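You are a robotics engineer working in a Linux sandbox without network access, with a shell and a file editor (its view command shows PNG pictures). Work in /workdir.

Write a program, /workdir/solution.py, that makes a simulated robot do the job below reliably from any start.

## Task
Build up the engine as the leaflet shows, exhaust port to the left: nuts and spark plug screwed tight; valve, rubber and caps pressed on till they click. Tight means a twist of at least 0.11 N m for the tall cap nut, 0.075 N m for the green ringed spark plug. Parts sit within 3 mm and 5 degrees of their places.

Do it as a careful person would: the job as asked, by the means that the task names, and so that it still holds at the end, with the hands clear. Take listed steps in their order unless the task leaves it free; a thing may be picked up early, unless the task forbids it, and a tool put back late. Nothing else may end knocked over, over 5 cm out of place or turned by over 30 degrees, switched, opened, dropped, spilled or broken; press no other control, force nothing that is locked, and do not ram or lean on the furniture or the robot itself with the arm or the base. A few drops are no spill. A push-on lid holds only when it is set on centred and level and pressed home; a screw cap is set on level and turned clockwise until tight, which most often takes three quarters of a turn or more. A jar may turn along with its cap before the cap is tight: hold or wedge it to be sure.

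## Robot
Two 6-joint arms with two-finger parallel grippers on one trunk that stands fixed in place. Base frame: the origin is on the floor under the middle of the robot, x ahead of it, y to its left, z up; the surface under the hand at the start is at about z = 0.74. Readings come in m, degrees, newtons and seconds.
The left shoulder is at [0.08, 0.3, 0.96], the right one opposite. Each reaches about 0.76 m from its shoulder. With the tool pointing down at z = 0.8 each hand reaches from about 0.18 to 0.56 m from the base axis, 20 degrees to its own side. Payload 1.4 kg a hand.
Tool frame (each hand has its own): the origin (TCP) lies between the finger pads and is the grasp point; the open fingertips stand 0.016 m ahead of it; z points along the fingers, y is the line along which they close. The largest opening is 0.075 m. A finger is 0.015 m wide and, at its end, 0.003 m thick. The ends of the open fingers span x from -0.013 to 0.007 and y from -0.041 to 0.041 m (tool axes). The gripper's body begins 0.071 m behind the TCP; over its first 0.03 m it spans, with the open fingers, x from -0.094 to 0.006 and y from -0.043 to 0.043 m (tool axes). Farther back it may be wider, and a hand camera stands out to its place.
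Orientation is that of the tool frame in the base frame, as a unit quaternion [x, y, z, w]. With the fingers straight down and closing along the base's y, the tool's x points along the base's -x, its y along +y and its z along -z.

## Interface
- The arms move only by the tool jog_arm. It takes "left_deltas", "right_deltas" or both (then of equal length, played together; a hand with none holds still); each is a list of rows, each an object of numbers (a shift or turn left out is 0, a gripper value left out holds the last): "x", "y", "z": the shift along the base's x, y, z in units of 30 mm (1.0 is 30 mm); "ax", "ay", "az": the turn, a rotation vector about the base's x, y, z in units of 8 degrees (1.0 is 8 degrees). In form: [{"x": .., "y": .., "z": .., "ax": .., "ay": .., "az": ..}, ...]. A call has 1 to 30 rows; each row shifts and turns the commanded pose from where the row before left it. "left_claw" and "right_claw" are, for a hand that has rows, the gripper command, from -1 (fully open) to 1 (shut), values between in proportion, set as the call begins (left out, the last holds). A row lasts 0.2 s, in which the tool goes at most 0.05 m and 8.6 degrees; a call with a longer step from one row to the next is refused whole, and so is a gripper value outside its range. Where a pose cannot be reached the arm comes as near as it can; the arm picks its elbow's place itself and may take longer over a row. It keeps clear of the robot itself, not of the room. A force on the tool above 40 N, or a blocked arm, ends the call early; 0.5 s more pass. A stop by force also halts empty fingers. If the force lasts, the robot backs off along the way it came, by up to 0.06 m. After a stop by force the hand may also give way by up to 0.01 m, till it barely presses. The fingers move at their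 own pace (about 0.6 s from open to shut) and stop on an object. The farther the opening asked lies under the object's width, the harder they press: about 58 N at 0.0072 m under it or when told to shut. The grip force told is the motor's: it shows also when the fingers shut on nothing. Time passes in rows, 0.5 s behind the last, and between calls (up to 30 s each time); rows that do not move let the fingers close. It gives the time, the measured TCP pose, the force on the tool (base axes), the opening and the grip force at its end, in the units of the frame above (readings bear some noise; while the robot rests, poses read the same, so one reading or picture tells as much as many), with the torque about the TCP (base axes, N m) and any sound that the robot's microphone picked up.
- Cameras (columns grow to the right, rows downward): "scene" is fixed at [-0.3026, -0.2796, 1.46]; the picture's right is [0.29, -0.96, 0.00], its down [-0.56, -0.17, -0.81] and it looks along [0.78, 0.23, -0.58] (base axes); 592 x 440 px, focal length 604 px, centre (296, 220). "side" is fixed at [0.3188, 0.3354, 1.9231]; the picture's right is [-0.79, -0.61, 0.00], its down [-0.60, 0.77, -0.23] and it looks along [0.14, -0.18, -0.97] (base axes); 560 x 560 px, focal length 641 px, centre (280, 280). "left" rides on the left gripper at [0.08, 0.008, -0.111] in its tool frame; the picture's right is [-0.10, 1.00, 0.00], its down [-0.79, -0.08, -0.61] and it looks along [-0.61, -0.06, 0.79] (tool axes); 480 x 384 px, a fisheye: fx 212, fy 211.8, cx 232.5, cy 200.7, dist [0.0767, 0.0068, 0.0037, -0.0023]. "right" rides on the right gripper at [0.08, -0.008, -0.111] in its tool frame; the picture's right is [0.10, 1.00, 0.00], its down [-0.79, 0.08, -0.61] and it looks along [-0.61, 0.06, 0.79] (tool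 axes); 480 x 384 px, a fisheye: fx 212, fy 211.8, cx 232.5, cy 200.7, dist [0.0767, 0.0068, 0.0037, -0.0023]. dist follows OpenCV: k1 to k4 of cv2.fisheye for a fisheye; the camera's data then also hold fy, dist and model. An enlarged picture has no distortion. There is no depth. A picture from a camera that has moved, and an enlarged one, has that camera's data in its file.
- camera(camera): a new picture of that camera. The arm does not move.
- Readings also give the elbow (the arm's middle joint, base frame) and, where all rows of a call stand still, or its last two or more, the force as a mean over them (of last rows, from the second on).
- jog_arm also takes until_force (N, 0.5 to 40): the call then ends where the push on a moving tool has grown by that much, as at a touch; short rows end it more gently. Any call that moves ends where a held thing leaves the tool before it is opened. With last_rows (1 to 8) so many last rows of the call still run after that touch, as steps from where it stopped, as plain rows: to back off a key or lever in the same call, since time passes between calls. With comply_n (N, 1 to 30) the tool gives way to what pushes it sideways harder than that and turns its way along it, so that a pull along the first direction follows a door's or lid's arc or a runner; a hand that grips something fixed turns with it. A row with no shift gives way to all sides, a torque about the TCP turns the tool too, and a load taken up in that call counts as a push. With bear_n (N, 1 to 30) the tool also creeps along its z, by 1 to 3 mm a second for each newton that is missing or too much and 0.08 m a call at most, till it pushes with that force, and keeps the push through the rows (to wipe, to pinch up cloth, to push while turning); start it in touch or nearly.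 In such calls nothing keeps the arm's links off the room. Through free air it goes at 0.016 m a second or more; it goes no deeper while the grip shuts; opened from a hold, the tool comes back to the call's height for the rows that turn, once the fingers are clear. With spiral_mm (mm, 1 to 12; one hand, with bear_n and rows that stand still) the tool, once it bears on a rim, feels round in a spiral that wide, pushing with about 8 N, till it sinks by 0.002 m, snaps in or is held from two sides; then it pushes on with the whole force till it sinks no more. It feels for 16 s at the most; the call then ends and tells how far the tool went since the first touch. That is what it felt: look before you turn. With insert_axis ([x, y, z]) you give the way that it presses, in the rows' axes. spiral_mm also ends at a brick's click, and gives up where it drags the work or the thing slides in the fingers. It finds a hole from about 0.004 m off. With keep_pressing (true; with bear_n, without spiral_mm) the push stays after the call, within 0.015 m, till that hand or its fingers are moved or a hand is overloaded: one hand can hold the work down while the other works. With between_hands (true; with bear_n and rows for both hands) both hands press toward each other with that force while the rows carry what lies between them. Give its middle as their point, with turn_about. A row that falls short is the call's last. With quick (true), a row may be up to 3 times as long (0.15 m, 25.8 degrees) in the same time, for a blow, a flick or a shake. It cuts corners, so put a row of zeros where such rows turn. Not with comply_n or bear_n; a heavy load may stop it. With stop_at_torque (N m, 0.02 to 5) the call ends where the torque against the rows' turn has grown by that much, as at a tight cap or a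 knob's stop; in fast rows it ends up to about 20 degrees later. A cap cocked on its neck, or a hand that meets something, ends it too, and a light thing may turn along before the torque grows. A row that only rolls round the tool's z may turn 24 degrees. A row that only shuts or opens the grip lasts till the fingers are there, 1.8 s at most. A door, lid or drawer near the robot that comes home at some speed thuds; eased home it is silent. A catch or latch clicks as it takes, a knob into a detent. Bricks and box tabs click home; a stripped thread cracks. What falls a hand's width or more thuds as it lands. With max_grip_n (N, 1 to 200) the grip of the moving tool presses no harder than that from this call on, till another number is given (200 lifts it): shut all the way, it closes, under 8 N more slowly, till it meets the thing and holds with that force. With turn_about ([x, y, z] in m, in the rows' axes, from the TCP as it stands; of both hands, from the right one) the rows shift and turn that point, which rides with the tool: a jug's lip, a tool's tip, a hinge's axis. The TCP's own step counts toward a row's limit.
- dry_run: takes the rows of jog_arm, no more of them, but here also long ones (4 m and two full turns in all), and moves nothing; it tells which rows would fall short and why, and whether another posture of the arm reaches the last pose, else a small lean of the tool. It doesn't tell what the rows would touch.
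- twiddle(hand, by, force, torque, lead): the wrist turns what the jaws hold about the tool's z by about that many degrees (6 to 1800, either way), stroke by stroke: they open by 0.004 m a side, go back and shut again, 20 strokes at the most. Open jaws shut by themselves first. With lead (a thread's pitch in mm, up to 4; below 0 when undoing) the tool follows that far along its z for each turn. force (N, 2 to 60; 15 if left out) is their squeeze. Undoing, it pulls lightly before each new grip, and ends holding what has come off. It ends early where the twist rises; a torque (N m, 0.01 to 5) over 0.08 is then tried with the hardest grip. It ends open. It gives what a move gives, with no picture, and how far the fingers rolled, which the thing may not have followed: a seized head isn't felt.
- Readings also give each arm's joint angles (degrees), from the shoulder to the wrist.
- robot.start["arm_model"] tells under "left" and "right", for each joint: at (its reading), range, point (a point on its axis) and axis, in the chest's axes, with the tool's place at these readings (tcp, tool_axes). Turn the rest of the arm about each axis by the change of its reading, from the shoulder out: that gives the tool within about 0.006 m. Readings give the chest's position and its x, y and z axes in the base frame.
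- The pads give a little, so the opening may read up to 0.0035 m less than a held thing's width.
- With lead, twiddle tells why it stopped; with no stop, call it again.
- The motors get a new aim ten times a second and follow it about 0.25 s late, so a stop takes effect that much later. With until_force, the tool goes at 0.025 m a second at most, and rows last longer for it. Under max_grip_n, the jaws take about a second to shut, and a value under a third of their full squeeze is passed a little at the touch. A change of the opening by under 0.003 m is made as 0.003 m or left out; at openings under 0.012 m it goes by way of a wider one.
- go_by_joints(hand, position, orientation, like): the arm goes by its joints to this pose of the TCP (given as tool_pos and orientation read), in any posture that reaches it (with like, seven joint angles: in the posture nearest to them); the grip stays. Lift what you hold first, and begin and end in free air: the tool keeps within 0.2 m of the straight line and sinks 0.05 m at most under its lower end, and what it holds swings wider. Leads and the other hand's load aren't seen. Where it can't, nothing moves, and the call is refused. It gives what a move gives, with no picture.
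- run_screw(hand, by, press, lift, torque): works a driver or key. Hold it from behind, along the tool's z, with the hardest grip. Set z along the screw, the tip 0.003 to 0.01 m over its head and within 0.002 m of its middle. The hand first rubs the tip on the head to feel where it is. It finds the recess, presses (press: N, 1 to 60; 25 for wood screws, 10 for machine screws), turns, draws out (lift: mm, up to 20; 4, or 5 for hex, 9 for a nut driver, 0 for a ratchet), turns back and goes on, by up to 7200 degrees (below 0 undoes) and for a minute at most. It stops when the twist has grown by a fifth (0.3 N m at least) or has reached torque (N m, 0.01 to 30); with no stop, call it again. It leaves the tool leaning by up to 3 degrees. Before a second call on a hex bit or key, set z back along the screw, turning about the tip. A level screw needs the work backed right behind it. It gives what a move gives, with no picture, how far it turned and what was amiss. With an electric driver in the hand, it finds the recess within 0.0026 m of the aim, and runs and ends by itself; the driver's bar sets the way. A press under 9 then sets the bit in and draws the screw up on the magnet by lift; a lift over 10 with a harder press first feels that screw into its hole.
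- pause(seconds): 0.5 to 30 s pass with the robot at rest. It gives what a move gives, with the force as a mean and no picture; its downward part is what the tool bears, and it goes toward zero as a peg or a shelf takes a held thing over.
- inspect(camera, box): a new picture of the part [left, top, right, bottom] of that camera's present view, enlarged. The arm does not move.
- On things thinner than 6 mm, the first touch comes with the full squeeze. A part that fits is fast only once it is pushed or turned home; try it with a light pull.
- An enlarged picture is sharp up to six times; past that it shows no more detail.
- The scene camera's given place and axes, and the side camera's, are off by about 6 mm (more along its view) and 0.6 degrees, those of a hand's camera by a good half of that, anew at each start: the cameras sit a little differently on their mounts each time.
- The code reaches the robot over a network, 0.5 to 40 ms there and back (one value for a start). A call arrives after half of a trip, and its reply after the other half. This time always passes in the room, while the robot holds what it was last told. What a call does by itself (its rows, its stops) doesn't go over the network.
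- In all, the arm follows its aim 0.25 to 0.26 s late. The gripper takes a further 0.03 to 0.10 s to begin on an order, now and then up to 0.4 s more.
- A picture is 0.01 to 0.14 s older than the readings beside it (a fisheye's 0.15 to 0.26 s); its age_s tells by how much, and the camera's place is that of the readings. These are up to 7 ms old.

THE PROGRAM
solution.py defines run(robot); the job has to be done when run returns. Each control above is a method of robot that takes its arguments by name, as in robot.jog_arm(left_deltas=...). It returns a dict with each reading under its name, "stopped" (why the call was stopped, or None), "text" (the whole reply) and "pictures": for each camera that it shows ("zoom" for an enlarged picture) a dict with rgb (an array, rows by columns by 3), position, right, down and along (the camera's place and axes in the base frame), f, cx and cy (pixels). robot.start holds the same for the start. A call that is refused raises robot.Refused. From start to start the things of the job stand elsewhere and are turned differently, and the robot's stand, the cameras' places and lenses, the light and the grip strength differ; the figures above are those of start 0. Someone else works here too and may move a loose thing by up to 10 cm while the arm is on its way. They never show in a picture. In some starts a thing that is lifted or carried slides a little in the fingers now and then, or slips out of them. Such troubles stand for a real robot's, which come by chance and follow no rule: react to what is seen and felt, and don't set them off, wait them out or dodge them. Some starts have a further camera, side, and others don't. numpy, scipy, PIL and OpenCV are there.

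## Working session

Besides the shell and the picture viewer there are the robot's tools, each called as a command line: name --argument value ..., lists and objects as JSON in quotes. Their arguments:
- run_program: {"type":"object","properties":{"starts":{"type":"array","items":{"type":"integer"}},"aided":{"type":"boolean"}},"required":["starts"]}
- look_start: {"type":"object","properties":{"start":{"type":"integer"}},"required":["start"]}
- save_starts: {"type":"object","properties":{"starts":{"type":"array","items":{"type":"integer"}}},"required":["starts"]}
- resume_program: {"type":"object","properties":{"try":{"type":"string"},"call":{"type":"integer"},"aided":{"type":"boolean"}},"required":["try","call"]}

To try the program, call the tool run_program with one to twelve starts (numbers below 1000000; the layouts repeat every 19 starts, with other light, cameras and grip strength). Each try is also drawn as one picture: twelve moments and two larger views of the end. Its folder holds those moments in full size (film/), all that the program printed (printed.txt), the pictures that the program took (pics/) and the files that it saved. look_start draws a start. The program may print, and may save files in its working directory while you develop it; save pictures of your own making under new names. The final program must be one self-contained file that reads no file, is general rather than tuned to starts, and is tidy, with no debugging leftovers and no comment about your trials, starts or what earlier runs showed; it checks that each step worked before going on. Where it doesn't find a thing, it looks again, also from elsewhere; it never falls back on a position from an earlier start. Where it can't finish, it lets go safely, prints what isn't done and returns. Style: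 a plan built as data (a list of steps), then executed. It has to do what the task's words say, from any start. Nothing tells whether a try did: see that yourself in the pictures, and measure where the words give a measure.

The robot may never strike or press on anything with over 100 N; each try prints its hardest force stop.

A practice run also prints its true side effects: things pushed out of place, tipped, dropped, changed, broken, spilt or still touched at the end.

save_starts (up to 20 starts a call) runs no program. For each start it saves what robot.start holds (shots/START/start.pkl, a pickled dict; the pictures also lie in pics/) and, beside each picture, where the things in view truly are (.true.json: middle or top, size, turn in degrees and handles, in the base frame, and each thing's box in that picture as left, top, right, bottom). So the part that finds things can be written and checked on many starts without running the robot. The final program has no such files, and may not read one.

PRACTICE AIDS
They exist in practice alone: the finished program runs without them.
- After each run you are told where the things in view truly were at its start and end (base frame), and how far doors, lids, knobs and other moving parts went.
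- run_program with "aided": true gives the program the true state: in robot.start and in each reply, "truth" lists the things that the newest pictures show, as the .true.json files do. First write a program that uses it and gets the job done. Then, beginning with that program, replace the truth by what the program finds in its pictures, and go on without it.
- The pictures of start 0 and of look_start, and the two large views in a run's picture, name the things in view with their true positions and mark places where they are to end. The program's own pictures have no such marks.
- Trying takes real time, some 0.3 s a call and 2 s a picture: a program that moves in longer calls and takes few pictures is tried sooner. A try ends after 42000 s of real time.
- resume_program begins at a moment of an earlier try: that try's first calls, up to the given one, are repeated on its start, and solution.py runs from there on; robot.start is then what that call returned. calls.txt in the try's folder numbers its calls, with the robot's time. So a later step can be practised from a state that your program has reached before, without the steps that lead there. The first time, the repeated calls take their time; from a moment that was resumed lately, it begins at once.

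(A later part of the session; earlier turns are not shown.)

```bash
cd /workdir; cat src/g_parts.py
```

```text
# ---------------------------------------------------------------- the parts, and how they may be held

ANY_LEAN, ALL_ROUND, STEEP = range(-96, 102, 6), range(-176, 181, 8), range(-24, 66, 6)


def pinch(centre, across, width, reach, leans, cost=0.0):
    """Holds that close along a line through a part (mm), with the fingertips reaching so far past it.

    A lean is the tool's angle from the part's axis; above zero the hand's camera is on the low side."""
    holds = []
    for lean in leans:
        R = stance(heading(across) - math.pi / 2, lean * DEG)
        position = np.array(centre) - R @ [min(2.4 - 0.8 * reach, 0), 0, 16 - reach]
        holds.append((pose(position * MM, R), width * MM, cost))
    return holds


def round_pinch(height, width, reach, cost=0.0, leans=ANY_LEAN):
    return pinch((0, 0, height), Y, width, reach, leans, cost)


def end_pinch(length, reach):
    """Holds on the two ends of a part that lies."""
    middle = Z * length / 2
    return [(about(middle * MM, rot(X * way * math.pi / 2)) @ T, width, cost)
            for T, width, cost in pinch(middle, Y, length, reach, [0], 0.3) for way in (1, -1)]


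def blade_span(R, line, height):
    """Where a finger's two edges are along a level line, so high over its lowest corner, and that corner's z (mm)."""
    blade = np.array([(FINGER_EDGE, 0, -59), (FINGER_EDGE, 0, 16)] + [(x, 0, z) for z, x in FINGER[:, :2]]) @ R.T
    along, z = blade @ line, blade[:, 2]
    low = z.argmin()
    return [np.interp(z[low] + height, z[edge], along[edge]) for edge in (slice(low, None, -1), slice(low, None))], z[low]


def disc_pinch(width, depth, leans, cost):
    """Holds on the rim of a disc, with the fingers' lowest corner so deep under its lower face (mm)."""
    holds = []
    for lean in leans:
        R = stance(0.0, lean * DEG)
        ends, lowest = blade_span(R, X, depth + 1.25)
        holds.append((pose(np.array([-np.mean(ends), 0, -depth - lowest]) * MM, R), width * MM, cost))
    return holds


def fin_pinch(x, end):
    """Holds on the end of one of the head's fins, which stands at this x and reaches to this y (mm)."""
    return [(shifted(turn(Z, math.pi / 2) @ T, np.array([x, overlap - end, 0]) * MM), width, cost)
            for overlap, height, cost in ((11, 13.5, 0), (7, 13.5, 0.8), (11, 17, 1))
            for T, width, _ in disc_pinch(3, -height, range(30, 66, 3), 0)]


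def wall_pinch(bore, outside, top, depth, sides, leans, wedging=0.0):
    """Holds with one finger in a bore and one outside, their lowest corner so deep under the top (mm).

    The finger is a blade whose middle slants by 21 degrees; the further that is from upright, the more the bore's
    rim wedges it out."""
    holds = []
    for side, way, lean in itertools.product(sides, (1, -1), leans):
        out = compass(side * DEG)
        R = stance(heading(way * out) - math.pi / 2, lean * DEG)
        ends, lowest = blade_span(R, np.cross(out, Z), depth)
        inner = math.sqrt(bore ** 2 - ((ends[0] - ends[1]) / 2) ** 2)
        position = out * (inner + outside) / 2 - np.cross(out, Z) * np.mean(ends) + Z * (top - depth - lowest)
        slant = abs(lean - 21)
        holds.append((pose(position * MM, R), (outside - inner) * MM, slant / 60 + wedging * max(slant - 12, 0) ** 2))
    return holds


def gasket_pinch(bore, outside):
    """Holds on the wall of a gasket: deep ones for the rack, and shallow ones in case it lies on the bare bench."""
    shallow = wall_pinch(bore, outside, 0.75, 0, [0], range(-12, 40, 6))
    return wall_pinch(bore, outside, 0.75, 5.5, [0], STEEP) + [(T, width, 12 + cost) for T, width, cost in shallow]


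def tipped(shape, tilt, spin=0.0):
    """The pose of a shape that is spun, then tipped over by so many degrees, and set down on the origin."""
    R = rot(Y * tilt * DEG) @ rot(Z * spin * DEG)
    return pose([*-(R @ shape.middle)[:2], -(shape.corners @ R[2]).min()], R)


MARGINS = (7 * MM, 4.5 * MM, 3 * MM)


class Sort:
    """A sort of thing: its shape, how many turns about z leave it the same (0 if round), and its colours.

    It may lie in each of its rests (tilt and spin), or lean on something at one of its slants. With a lift,
    it may lie that much higher, on something that it hides. After each of its twin turns it looks much the same.
    If it lies in none of these ways, it is looked for at each of its tilts."""

    def __init__(self, name, shape, order, hues, count=1, rests=((0, 0),), slants=(), lift=0.0, twins=(),
                 tilts=range(12, 181, 12)):
        self.name, self.shape, self.order, self.hues, self.count, self.lift = name, shape, order, hues, count, lift
        self.rests = [tipped(shape, *rest) for rest in rests]
        self.twins = [about(shape.middle * Z, rot(np.array(twin) * DEG)) for twin in twins]
        self.slants, self.tilts = [tipped(shape, tilt, 30) for tilt in slants], tilts

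    def turned(self, rest, step):
        order = self.order if abs(rest[2, 2]) > 0.99 else 1
        return [turn(Z, yaw) @ rest for yaw in (np.arange(0, 2 * math.pi / order - 0.01, step) if order else [0.0])]


class Kind(Sort):
    """A sort of part. Its frame has z up as it sits in the engine, and the origin at its lower end.

    Its drags are holds that serve only to slide it over the bench. From its plain match on, a fit is beyond doubt."""

    def __init__(self, name, shape, order, hues, holds, grip, weight=0.0, drags=(), plain=0.72, **more):
        super().__init__(name, shape, order, hues, **more)
        self.grip, self.weight, self.plain = grip, weight, plain
        self.spins = poses_of(np.zeros(3), turns(2, np.arange(order or 24) * 2 * math.pi / (order or 24)))
        self.ups = np.vstack([(rest @ self.spins)[:, 2, :3] for rest in self.rests])
        self.holds, self.widths, self.costs = (np.array(column) for column in zip(*holds, *drags))
        self.drags = np.arange(len(self.holds)) >= len(holds)
        balls = hand_balls(self.widths.min() + 2 * MARGINS[-1])
        ways = np.array([rot(X * a) @ (x, 0, z) for a in (-0.5, -0.1, 0.1, 0.5) for x, z in polygon(1.0, 72)])
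        self.extremes = balls[np.unique((ways @ balls[:, :3].T + balls[:, 3]).argmax(1))]


GREY, YELLOW, WOOD = ["grey"], ["yellow", "wood"], ["wood"]
SLANTS, SLIGHT, UP_TO_LEVEL = (66, 78, 102, 114, 126), range(6, 31, 6), range(10, 91, 10)
QUARTERS, FLIP = [90 * Z, 180 * Z, 270 * Z], [180 * X]

BLOCK = Sort("block", block_shape(), 1, WOOD, twins=QUARTERS)
BOARD = Sort("board", board_shape(), 1, WOOD, twins=[180 * Z])
RACK = Sort("rack", rack_shape(), 2, WOOD)
LEAFLET = Sort("leaflet", leaflet_shape(), 1, GREY)

OIL_CAP = Kind("oil cap", oil_cap_shape(), 0, YELLOW,
               round_pinch(17, 26, 5, 0, ALL_ROUND) + round_pinch(14.5, 26, 3, 0.8, ALL_ROUND) + end_pinch(24.2, 3), 40,
               rests=[(0, 0), (180, 0), (90, 0), (62, 0)], twins=FLIP)
VALVE = Kind("valve", valve_shape(), 2, GREY,
             pinch((0, 0, 30.5), Y, 48, 4, ANY_LEAN) + pinch((0, 0, 30.5), X, 44, 4, ANY_LEAN, 0.3)
             + [hold for a in range(0, 180, 15) for hold in pinch((0, 0, 41), compass(a * DEG), 26, 3, STEEP, 0.5)],
             40, rests=[(0, 0), (52.4, 0), (72.9, 90), (180, 0)], twins=[90 * Z])
RUBBER = Kind("rubber", rubber_shape(), 0, GREY, round_pinch(21, 36.7, 7) + round_pinch(15, 36.7, 3, 0.5, ALL_ROUND), 30,
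              rests=[(0, 0), (180, 0), (90, 0)], twins=FLIP)
DOWEL = Kind("dowel", dowel_shape(), 0, GREY, round_pinch(10.5, 10, 4.5) + round_pinch(10, 10, 2, 0.6, ALL_ROUND)
             + end_pinch(16, 2), 40,
             count=2, rests=[(0, 0), (90, 0)], tilts=UP_TO_LEVEL)
BASE_GASKET = Kind("base gasket", gasket_shape(86, 26.6, 5.4, "green"), 4, ["green"],
                   gasket_pinch(26.6, 43), 20, plain=0.82, lift=0.014, tilts=SLIGHT)
BARREL = Kind("barrel", barrel_shape(True), 1, GREY,
              wall_pinch(21.2, 47, 74, 13.5, range(0, 360, 90), range(0, 61, 3), 0.04)
              + wall_pinch(21.2, 61.5, 74, 13.5, range(45, 360, 90), range(0, 61, 3), 0.04), 200, 6.3,
              twins=QUARTERS, tilts=SLIGHT)
HEAD_GASKET = Kind("head gasket", gasket_shape(80, 22, 4, "copper"), 4, ["copper"],
                   gasket_pinch(22, 40), 20, plain=0.86, lift=0.014, tilts=SLIGHT)
HEAD = Kind("head", head_shape(), 2, GREY, pinch((0, 0, 27), X, 33.2, 9, STEEP), 200, 3.0, twins=[90 * Z], tilts=SLIGHT,
            drags=fin_pinch(0, 46) + fin_pinch(43, 40) + fin_pinch(-43, 40))
WASHER = Kind("washer", washer_shape(), 0, YELLOW, disc_pinch(16, 3.5, STEEP, 0) + disc_pinch(16, 1.5, STEEP, 0.4)
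              + disc_pinch(16, -0.4, STEEP, 1.2), 40, count=4, tilts=UP_TO_LEVEL[:5])
NUT = Kind("nut", nut_shape(), 0, GREY, round_pinch(19, 15, 3) + round_pinch(13, 15, 2.5, 0.5, ALL_ROUND)
           + round_pinch(6, 15, 2.5, 0.8, ALL_ROUND) + end_pinch(26, 2), 40,
           count=4, rests=[(0, 0), (90, 30)], slants=SLANTS, twins=FLIP)
PLUG = Kind("plug", plug_shape(), 0, GREY, round_pinch(46, 12, 4) + round_pinch(56, 12, 3, 0.6, ALL_ROUND)
            + round_pinch(24.5, 23, 3, 0.6, ALL_ROUND), 200,
            rests=[(90, 30), (98, 30)], slants=(0, 20, 40, *SLANTS))
PLUG_CAP = Kind("plug cap", plug_cap_shape(), 0, ["scarlet", "red"], round_pinch(27, 21, 5) + round_pinch(18, 21, 3, 0.5, ALL_ROUND)
                + end_pinch(46, 3), 40,
                rests=[(0, 0), (90, 0)], slants=SLANTS, twins=FLIP)

QUARTER_TURNS = poses_of(np.zeros(3), turns(2, np.arange(4) * math.pi / 2))
BARE_BARREL, PORT_HEIGHT = barrel_shape(False), 0.038
PORT_WALL = np.array([(-x, y, z) for x in range(51, 64, 3) for y, z in polygon(15, 30)]) * MM + PORT_HEIGHT * Z

# How a part is screwed: the fingers take it so high, reach so far past its axis and rise so far to clear it (mm),
# open so wide and grip so hard; it sinks by its pitch at each turn, and it is tight when they feel this much more
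# twist than before.
Thread = collections.namedtuple("Thread", "height reach rise opening grip pitch twist")
THREADS = {NUT: Thread(22, 3.5, 16, 0.026, 22, 1.05 * MM, 0.11), PLUG: Thread(48, 4, 28, 0.028, 30, 1.05 * MM, 0.09)}
STRIDE = 7.5 * DEG
PRESS_OPENINGS = {VALVE: 0.019, RUBBER: 0.028}
STRADDLE = 0.016
ATTEMPTS = 8


class Part(Body):
    fuzz = 0.8

    def __init__(self, kind, T):
        super().__init__(kind.name, kind.shape, T)
        self.kind, self.fitted, self.shunned, self.sure = kind, False, 0.0, True

    def place(self, T):
        self.T = T.copy() if self.parent is None else inv(self.parent.world()) @ T

    def over(self, T):
        """A pose for it, but spun as it is now if it is round."""
        return T if self.kind.order else pose(T[:3, 3], swing(self.world()[:3, 2], T[:3, 2]) @ self.world()[:3, :3])

    def spun_to(self, T):
        """Its pose in its parent's frame, but spun like another such pose if it is round."""
        return self.T if self.kind.order else pose(self.T[:3, 3], swing(T[:3, 2], self.T[:3, 2]) @ T[:3, :3])

    def spun(self, motions):
        """These motions, and for a six-sided part also those that spin it."""
        T = self.world()
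        spins = (0, 15, 30, 45) if self.kind in (NUT, PLUG) else (0,)
        return [motion @ about(T[:3, 3], rot(T[:3, 2] * a * DEG)) for motion in motions for a in spins]

    def rested(self, room, within=14 * DEG):
        """Its pose, but set down flat on what is under it if it nearly is."""
        ups = self.kind.ups @ self.T[:3, :3].T
        up = ups[ups[:, 2].argmax()]
        T = room.dropped(self.shape, about(self.centre(), swing(up, Z)) @ self.T)
        return T if angle(up, Z) < within and abs(apply(T, self.shape.middle) - self.centre())[2] < 6 * MM else self.T

    def hand_over(self, parent):
        self.T = self.world() if parent is None else inv(parent.world()) @ self.world()
        self.parent = parent


# ---------------------------------------------------------------- planning a move

HOVER = 0.035
REGRASP_COST = 2.5
SPAN = np.repeat([1, 0.04], 3)  # weights that make one length of a shift and a turn


def exit_way(T):
    """The most upward way in the plane of the fingers."""
    return unit(Z - T[..., 2:3, 1] * T[..., :3, 1])


def strain(q, room):
    """How awkward these postures are."""
    cost = 2 * np.exp(-np.maximum(room, 0) / (8 * DEG)) + 0.1 * (q[:, 5] / 1.5) ** 2 + 0.15 * (q[:, 4] - math.pi / 2) ** 2
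    return np.where(room > 2 * DEG, cost, np.inf)


def skews_by(yaws, rolls):
    return np.array([about(0.012 * Z, rot(np.array([a, 0, b]) * DEG)) for a in yaws for b in rolls])


STRAIGHT, ASKEW = skews_by([0], [0]), skews_by(range(-45, 46, 15), range(-30, 31, 15))


class Station:
    """The ways in which one arm can hold a part at one pose, and what each costs.

    With skews, the fingers may close askew, so that the part has to turn to them. If the arm has the part
    already, that hold is the only one."""

    def __init__(self, arm, part, T, rise=HOVER, taking=True, extra=None, skews=STRAIGHT, dragging=False):
        self.arm, self.part, self.kind, self.T, self.rise, self.taking = arm, part, part.kind, T, rise, taking
        kind = part.kind
        self.holds, self.widths, self.leeway = kind.holds, kind.widths, 0.0
        costs = np.where(kind.drags == dragging, kind.costs + part.shunned, np.inf)
        if arm.load is part:
            self.holds, self.widths, costs, self.leeway = inv(part.T)[None], [arm.opening + MM], np.zeros(1), 1.0 * MM
        self.spins, self.skews = np.repeat(kind.spins, len(skews), 0), np.tile(skews, (len(kind.spins), 1, 1))
        self.askew = np.linalg.norm(rotvec(self.skews[:, :3, :3]), axis=1)
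        self.costs, self.openings = np.full((2, len(self.holds), len(self.spins)), [[[np.inf]], [[0.0]]])
        for chunk in np.array_split(np.arange(len(self.holds)), self.costs.size // 10000 + 1):
            poses = self.tool(chunk[:, None], np.arange(len(self.spins)))
            low = (poses[..., 2, :3] @ kind.extremes[:, :3].T - kind.extremes[:, 3]).min(-1)
            low += poses[..., 2, 3] - TABLE + self.leeway
            able = (low > 0) & (np.abs(poses[..., 2, 1]) < 0.66) & (costs[chunk, None] < np.inf)
            poses, (holds, spins) = poses[able], np.nonzero(able)
            q, room = arm.linkage.readings(poses)
            room = np.minimum(room, arm.linkage.readings(poses_of(poses[:, :3, 3] + rise * exit_way(poses), poses[:, :3, :3]))[1])
            self.costs[chunk[holds], spins] = (strain(q, room) + np.exp(-low[able] / (1.5 * MM)) + 6 * poses[:, 2, 1] ** 2
                                               + (0 if extra is None else extra(arm, poses)))
        self.costs += costs[:, None] / 2 + self.askew / (12 * DEG)

    def tool(self, hold, spin):
        """The hand's pose in a hold, with the part at one of its spins."""
        return self.T @ self.spins[spin] @ self.holds[hold] @ self.skews[spin]

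    def screen(self):
        """Rule out at once the holds in which the hand is plainly inside something."""
        for hold, width in enumerate(self.widths):
            able = np.flatnonzero(np.isfinite(self.costs[hold]))
< truncated lines 277-306 >
...hand's camera, shortly before the hand is at a pose."""
        room, eye = self.arm.room, apply(T, self.arm.mount[:3, 3])
        ring = apply(self.T, self.kind.shape.middle) + level(polygon(0.5 * self.kind.shape.radius, 5), 0)
        covers = [body for body in room.bodies if body is not self.part] + [room.trunk]
        gate = max(norm(rise) - 0.022, 0) * unit(rise)
        sights = [(eye + rise, ring), (eye + 0.4 * rise, ring)] if self.taking else [(eye + gate, ring + gate)]
        return np.mean([~unhidden(*sight, covers) for sight in sights])

    def confirm(self, hold):
        """Check the best spin for a hold against the things round about. Tells whether it already was."""
        spin = int(self.costs[hold].argmin())
        known = self.openings[hold, spin] > 0
        if not known:
            self.check(hold, spin)
        return known

    def cheapest(self):
        """The best of the holds; None if there is none."""
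        while self.costs.min() < np.inf:
            hold = int(self.costs.min(1).argmin())
            if self.confirm(hold):
                return hold
        return None

    def best(self):
        """How the part that the arm has is best spun here; None if it cannot be brought here."""
        return None if self.cheapest() is None else self.kind.spins[self.costs.argmin()]


def awkwardness(arms, part, T):
    """What the best hold on a part would cost, if it lay at a pose."""
    stations = [Station(arm, part, T).screen() for arm in arms]
    return min([station.costs.min() for station in stations if station.cheapest() is not None], default=np.inf)


def fingertips(point, rolls=(0,)):
    """Poses of the hand in which the lowest edge of the fingertips is at a point."""
    R = stance(*(a.ravel() * DEG for a in np.meshgrid(range(0, 360, 15), range(0, 60, 6), rolls)))
    edge = (16 * Z - [FINGER_EDGE, 2.5, 0] * np.clip(4 * R[:, 2], -1, 1)) * MM
    return poses_of(point - (R @ edge[..., None])[..., 0], R)


def steepness(poses):
    return 2 * (1 + poses[:, 2, 2])


def best_touch(arms, poses, costs, opening, skip, rise=HOVER, shift=np.zeros(3)):
    """The arm and the pose, out of these, that are the best for touching something and then going on by a shift."""
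    options = []
    for arm in arms:
        ways = [rise * Z, 0.5 * rise * Z, 0, shift / 2, shift]
        q, room = arm.linkage.readings(np.array([poses_of(poses[:, :3, 3] + way, poses[:, :3, :3]) for way in ways]))
        cost = costs + strain(q[2], room.min(0))
        options += [(cost[k], arm, poses[k], q[:, k]) for k in np.flatnonzero(cost < np.inf)]
    best = np.inf, None, None
    for cost, arm, T, path in sorted(options, key=lambda option: option[0]):
        if cost > best[0]:
            break
        least = arm.clearance(path, opening, skip)
        if least > 0.3 * MM and cost + 2 * math.exp(-least / (2.5 * MM)) < best[0]:
            best = cost + 2 * math.exp(-least / (2.5 * MM)), arm, T
    return best[1:]


class Move:
    """One arm's way to take a part at one station and to put it down at another."""

    def __init__(self, source, target, hold):
        self.arm, self.final, self.hold, self.width = source.arm, not target.taking, hold, source.widths[hold]
        first, second = (int(station.costs[hold].argmin()) for station in (source, target))
        self.grasp, self.skew = inv(source.T) @ source.tool(hold, first), source.skews[first]
        self.opening, self.drag = source.openings[hold, first], source.kind.drags[hold]
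        self.goal = target.tool(hold, second) @ inv(self.grasp @ inv(self.skew))


def on_bench(room, points):
    local = apply(inv(room.engine.T), points)[..., :2]
    inside = (local > np.add(BENCH[0], 0.025)) & (local < np.subtract(BENCH[1], 0.025))
    return (points[..., 0] > 0.21) & inside.all(-1)


def free_spots(room, arms, part):
    """Places where a part may be put down: some for each arm, and some for both. Gaskets go on their rack."""
    racks = [body for body in room.bodies if part.kind.lift and getattr(body, "kind", None) is RACK]
    others = [body for body in room.bodies if body is not part and body not in racks]
    spots = [apply(rack.T, (x, 0, part.kind.lift)) for rack in racks for x in np.linspace(-0.075, 0.075, 7)]
    spots = [(spot, min(body.shape.gap(apply(inv(body.world()), spot[None]), np.zeros(1)) for body in others) - 0.05) for spot in spots]
    if any(free > 0 for _, free in spots):
        return [(spot, free) for spot, free in spots if free > 0]
    grid = np.array(list(itertools.product(*(np.arange(a + 0.04, b - 0.04, 0.012) for a, b in zip(*BENCH)))))
    points = apply(room.engine.T, level(grid, 0))
    free = np.min([points @ wall[:3] + wall[3] for wall in room.walls] + [grid[:, 1] - BENCH[0][1] - 0.01], axis=0)
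    for body in room.bodies:
        if body is not part:
            hull = ConvexHull(apply(body.world(), body.shape.corners)[:, :2]).equations
            free = np.minimum(free, (points[:, :2] @ hull[:, :2].T + hull[:, 2]).max(1))
    free -= part.shape.radius * 0.8
    reaches = [np.linalg.norm((points - arm.linkage.foot)[:, :2], axis=1) for arm in arms]
    unfit, spots = (free < 0.006) | (points[:, 0] < 0.2 + part.shape.radius), []
    for reach in [np.max(reaches, 0), *reaches] * 5:
        worth = np.where(unfit | (reach > 0.66), -np.inf, np.minimum(free, 0.04) / 0.04 - ((reach - 0.42) / 0.17) ** 2)
        if worth.max() > -np.inf:
            spots.append((points[worth.argmax()], free[worth.argmax()]))
            unfit |= np.linalg.norm(points - spots[-1][0], axis=1) < 0.045
    return spots


def stopovers(room, arms, part):
    """Poses in which a part may be left between two holds, each with its cost. One that stands on its head
    may be let go so far tipped over that it falls on its side."""
    rests = part.kind.rests + [tipped(part.shape, 108)] * int(part.T[2, 2] < -0.9)
    for spot, free in free_spots(room, arms, part):
        for rest in rests:
            for T in part.kind.turned(rest, 30 * DEG):
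                yield shifted(T, spot), REGRASP_COST + 2 * math.exp(-free / 0.015)


def way_down(arm):
    """The pose in which an arm best sets its load on the bench, however it holds it."""
    part, balls, options = arm.load, hand_balls(arm.opening + 2 * MARGINS[-1]), []
    for spot, free in free_spots(arm.room, [arm], part)[:6]:
        yaw, pitch, roll = (a.ravel() * DEG for a in np.meshgrid(range(-90, 91, 30), range(-30, 91, 8), range(-180, 180, 15)))
        T = poses_of(np.zeros(3), stance(heading(spot - arm.linkage.foot) + yaw, pitch, roll))
        load = T @ part.T
        lowest = (load[:, 2, :3] @ part.shape.corners.T).min(1) + load[:, 2, 3]
        fall = np.maximum(lowest - (T[:, 2, :3] @ balls[:, :3].T - balls[:, 3]).min(1), 0)
        T[:, :3, 3] = spot - (load @ np.r_[part.shape.middle, 1])[:, :3] * [1, 1, 0] + np.outer(fall - lowest, Z)
        tilt = np.arccos(np.minimum(load[:, 2, :3] @ part.kind.ups.T, 1).max(1))
        cost = strain(*arm.linkage.readings(T)) + tilt / (8 * DEG) + fall / (3 * MM) + 2 * math.exp(-free / 0.015)
        options += [(cost[k], T[k]) for k in np.argsort(cost)[:60] if cost[k] < np.inf]
    for _, T in sorted(options, key=lambda option: option[0]):
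        path, room = arm.linkage.readings(np.array([T, shifted(T, HOVER * Z)]))
        if room.min() > 2 * DEG and arm.clearance(path, arm.opening + 0.012, [part], table=False) > 2 * MM:
            return T @ part.T
    raise Trouble(f"there is no room to put the {part.name} down")


def cheapest_way(stations, tolls, goals, most):
    """The cheapest chain of moves from the first station of an arm to its goal, and its cost."""
    costs = np.array([[station.costs.min(1) for station in row] for row in stations])
    while True:
        rested, layers, ends = np.r_[0, np.full(len(tolls) - 1, np.inf)], [], []
        for _ in range(most):
            taken = rested[:, None] + costs
            put = (taken.min(1)[:, None] + costs).transpose(1, 0, 2).reshape(len(tolls), -1)
            ends.append(taken.min(1) + [goal.costs.min(1) for goal in goals])
            layers.append((taken.argmin(1), put.argmin(1)))
            rested = put.min(1) + tolls
        if np.min(ends) == np.inf:
            return [], np.inf
        last, side, hold = np.unravel_index(np.argmin(ends), np.shape(ends))
        target, chain, sure = goals[side], [], True
        for layer in range(last, -1, -1):
            node = layers[layer][0][side, hold]
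            chain.insert(0, (stations[side][node], target, hold))
            sure &= stations[side][node].confirm(hold) & target.confirm(hold)
            costs[side, node, hold] = stations[side][node].costs[hold].min()
            if target in stations[side]:
                costs[side, stations[side].index(target), hold] = target.costs[hold].min()
            if layer:
                side, hold = divmod(layers[layer - 1][1][node], costs.shape[2])
                target = stations[side][node]
        if sure:
            return [Move(*link) for link in chain], float(np.min(ends))


def plan_moves(arms, part, goals):
    """The moves that bring a part to a goal: at once if that is easy, else by putting it down on the way."""
    stations = [[Station(arm, part, part.T).screen()] for arm in arms]
    moves, cost = cheapest_way(stations, [np.inf], goals, 1)
    if cost > REGRASP_COST + 1.5:
        stops = [(T, toll) for T, toll in stopovers(arms[0].room, arms, part) if norm(gap(T, part.T) * SPAN) > 0.015]
        tolls = [np.inf] + [toll for _, toll in stops]
        for arm, row in zip(arms, stations):
            row += [Station(arm, part, T) for T, _ in stops]
        moves, cost = cheapest_way(stations, tolls, goals, 4)
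        if cost > 2 * REGRASP_COST + 3 and not part.shape.bore:
            for arm, row in zip(arms, stations):
                row[0] = Station(arm, part, part.T, skews=ASKEW).screen()
            moves, cost = cheapest_way(stations, tolls, goals, 4)
    return moves, cost


def remoteness(arms, T):
    """How far a pose is beyond the easy reach of the arms."""
    return max(min(norm((T[:3, 3] - arm.linkage.foot)[:2]) for arm in arms) - 0.64, 0)


def plan_drag(arm, part):
    """The move by which an arm takes hold of a part to slide it, or None."""
    station = Station(arm, part, part.T, skews=skews_by(range(-42, 43, 7), range(-49, 50, 7)), dragging=True).screen()
    hold = station.cheapest()
    return None if hold is None else Move(station, station, hold)


def hooks(part):
    """Poses in which the shut fingers lie across an outer fin of the head, their tips behind it, and what each costs."""
    R = stance(*(a.ravel() * DEG for a in np.meshgrid(np.arange(-30, 31, 10) + [[0], [180]], range(42, 70, 3), range(-60, 61, 15))))
    past, side = np.minimum(17 / np.abs(R[:, 0, 2]), -15 / R[:, 2, 2]), np.clip(4 * R[:, 2, 1], -1, 1)
    edge = np.c_[np.full(len(R), FINGER_EDGE), -side * (2.8 + 0.175 * past), 16 - past]
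    crest = np.sign(R[:, :1, 2]) * -41.5 * X + 32 * Z
    slope = -R[:, 2, 2] - 0.175 * np.abs(R[:, 2, 1])
    return part.T @ poses_of((crest - (R @ edge[..., None])[..., 0]) * MM, R), 1 / slope + 2 * R[:, 1, 2] ** 2


def plan_rake(arms, part, tried):
    """The arm and the pose with which the fingertips rest on a part, and the shift that takes it into the open; or None.

    The head is too heavy for that, and is drawn by a fin. Shifts like those that have been tried are the less likely to help."""
    room, skin, options = arms[0].room, carried(part.T, part.shape.skin), []
    poses = fingertips(np.r_[part.centre()[:2], skin[:, 2].max()], range(-90, 91, 30))
    costs, lengths, ways = steepness(poses) + abs(poses[:, 2, 1]), (0.015, 0.025, 0.035, 0.05), level(polygon(1.0, 24), 0)
    if part.kind is HEAD:
        (poses, costs), lengths, ways = hooks(part), np.arange(0.025, 0.16, 0.01), ways[np.abs(ways @ part.T[:3, 0]) > 0.85]
    if best_touch(arms, poses, costs, 0.0, [part])[0] is None:
        return None
    least = min(room.clearance(skin + [0, 0, MM, 0], [part], table=False), MM) - MM
    for length, way in itertools.product(lengths, ways):
        passed = skin + np.outer(np.linspace(0.2, 1, 5), np.r_[length * way, 0])[:, None] + [0, 0, MM, 0]
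        T = room.dropped(part.shape, shifted(part.T, length * way))
        if room.clearance(passed, [part], table=False) > least and on_bench(room, T[:3, 3]):
            free = room.clearance(passed[-1], [part], table=False)
            cost = min(awkwardness(arms, part, T), 9) + 3 * math.exp(-free / 0.01) + 20 * length + 60 * remoteness(arms, T)
            options.append((cost + sum(math.exp(-(angle(way, shift) / 0.3) ** 2) for shift in tried), length * way))
    for _, shift in sorted(options, key=lambda option: option[0]):
        backward = np.where((poses[:, :3, 2] @ shift < 0) | (part.kind is not HEAD), 0, np.inf)
        arm, T = best_touch(arms, poses, costs + backward, 0.0, [part], shift=shift)
        if arm is not None:
            return arm, T, shift
    return None


def way_nearer(arm, part):
    """The motions that slide a part, which the hand has hold of, to an easy reach with its y towards the shoulder."""
    centre, shares, options = part.centre(), np.linspace(0, 1, 7)[1:], []
    rim = np.c_[level(np.vstack([polygon(0.05, 12), [0, 0]]), -0.002), np.full(13, 0.013)]
    for length, way in itertools.product(np.arange(0.03, 0.26, 0.02), level(polygon(1.0, 36), 0)):
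        out = centre + length * way - arm.linkage.foot
        balls = rim + np.c_[centre + length * np.outer(np.linspace(0.2, 1, 9), way), np.zeros(9)][:, None]
        free = arm.room.clearance(balls, [part], table=False) if norm(out[:2]) < 0.72 else -1
        for twist in np.arange(-90, 91, 10) * DEG if free > 0 else ():
            askew = wrap(heading(part.T[:3, 1]) + twist - heading(out), math.pi)
            cost = ((norm(out[:2]) - 0.52) / 0.07) ** 2 + (askew / 0.5) ** 2 + twist ** 2 + 4 * length
            options.append((cost + 3 * math.exp(-free / 0.012), length * way, twist))
    for _, shift, twist in sorted(options, key=lambda option: option[0]):
        motions = np.array([shifted(about(centre, rot(Z * twist * share)), shift * share) for share in shares])
        path, room = arm.postures(motions @ arm.hand.T)
        if room[0] > 0 and room[1:].min() > 4 * DEG and arm.clearance(path[1:], 0.02, [part], table=False) > 2 * MM:
            return motions
    raise Trouble(f"there is no room to slide the {part.name}")


def plan_aside(arms, part):
    """The move that takes a part to a free spot, or None."""
    stations = [[Station(arm, part, part.T).screen()] for arm in arms]
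    ways = [(toll, *cheapest_way(stations, [np.inf], [Station(arm, part, T) for arm in arms], 1))
            for T, toll in stopovers(arms[0].room, arms, part) if norm(T[:3, 3] - part.T[:3, 3]) > 0.06]
    moves = min(ways, key=lambda way: way[0] + way[2], default=(0, [], 0))[1]
    return moves[0] if moves else None
```

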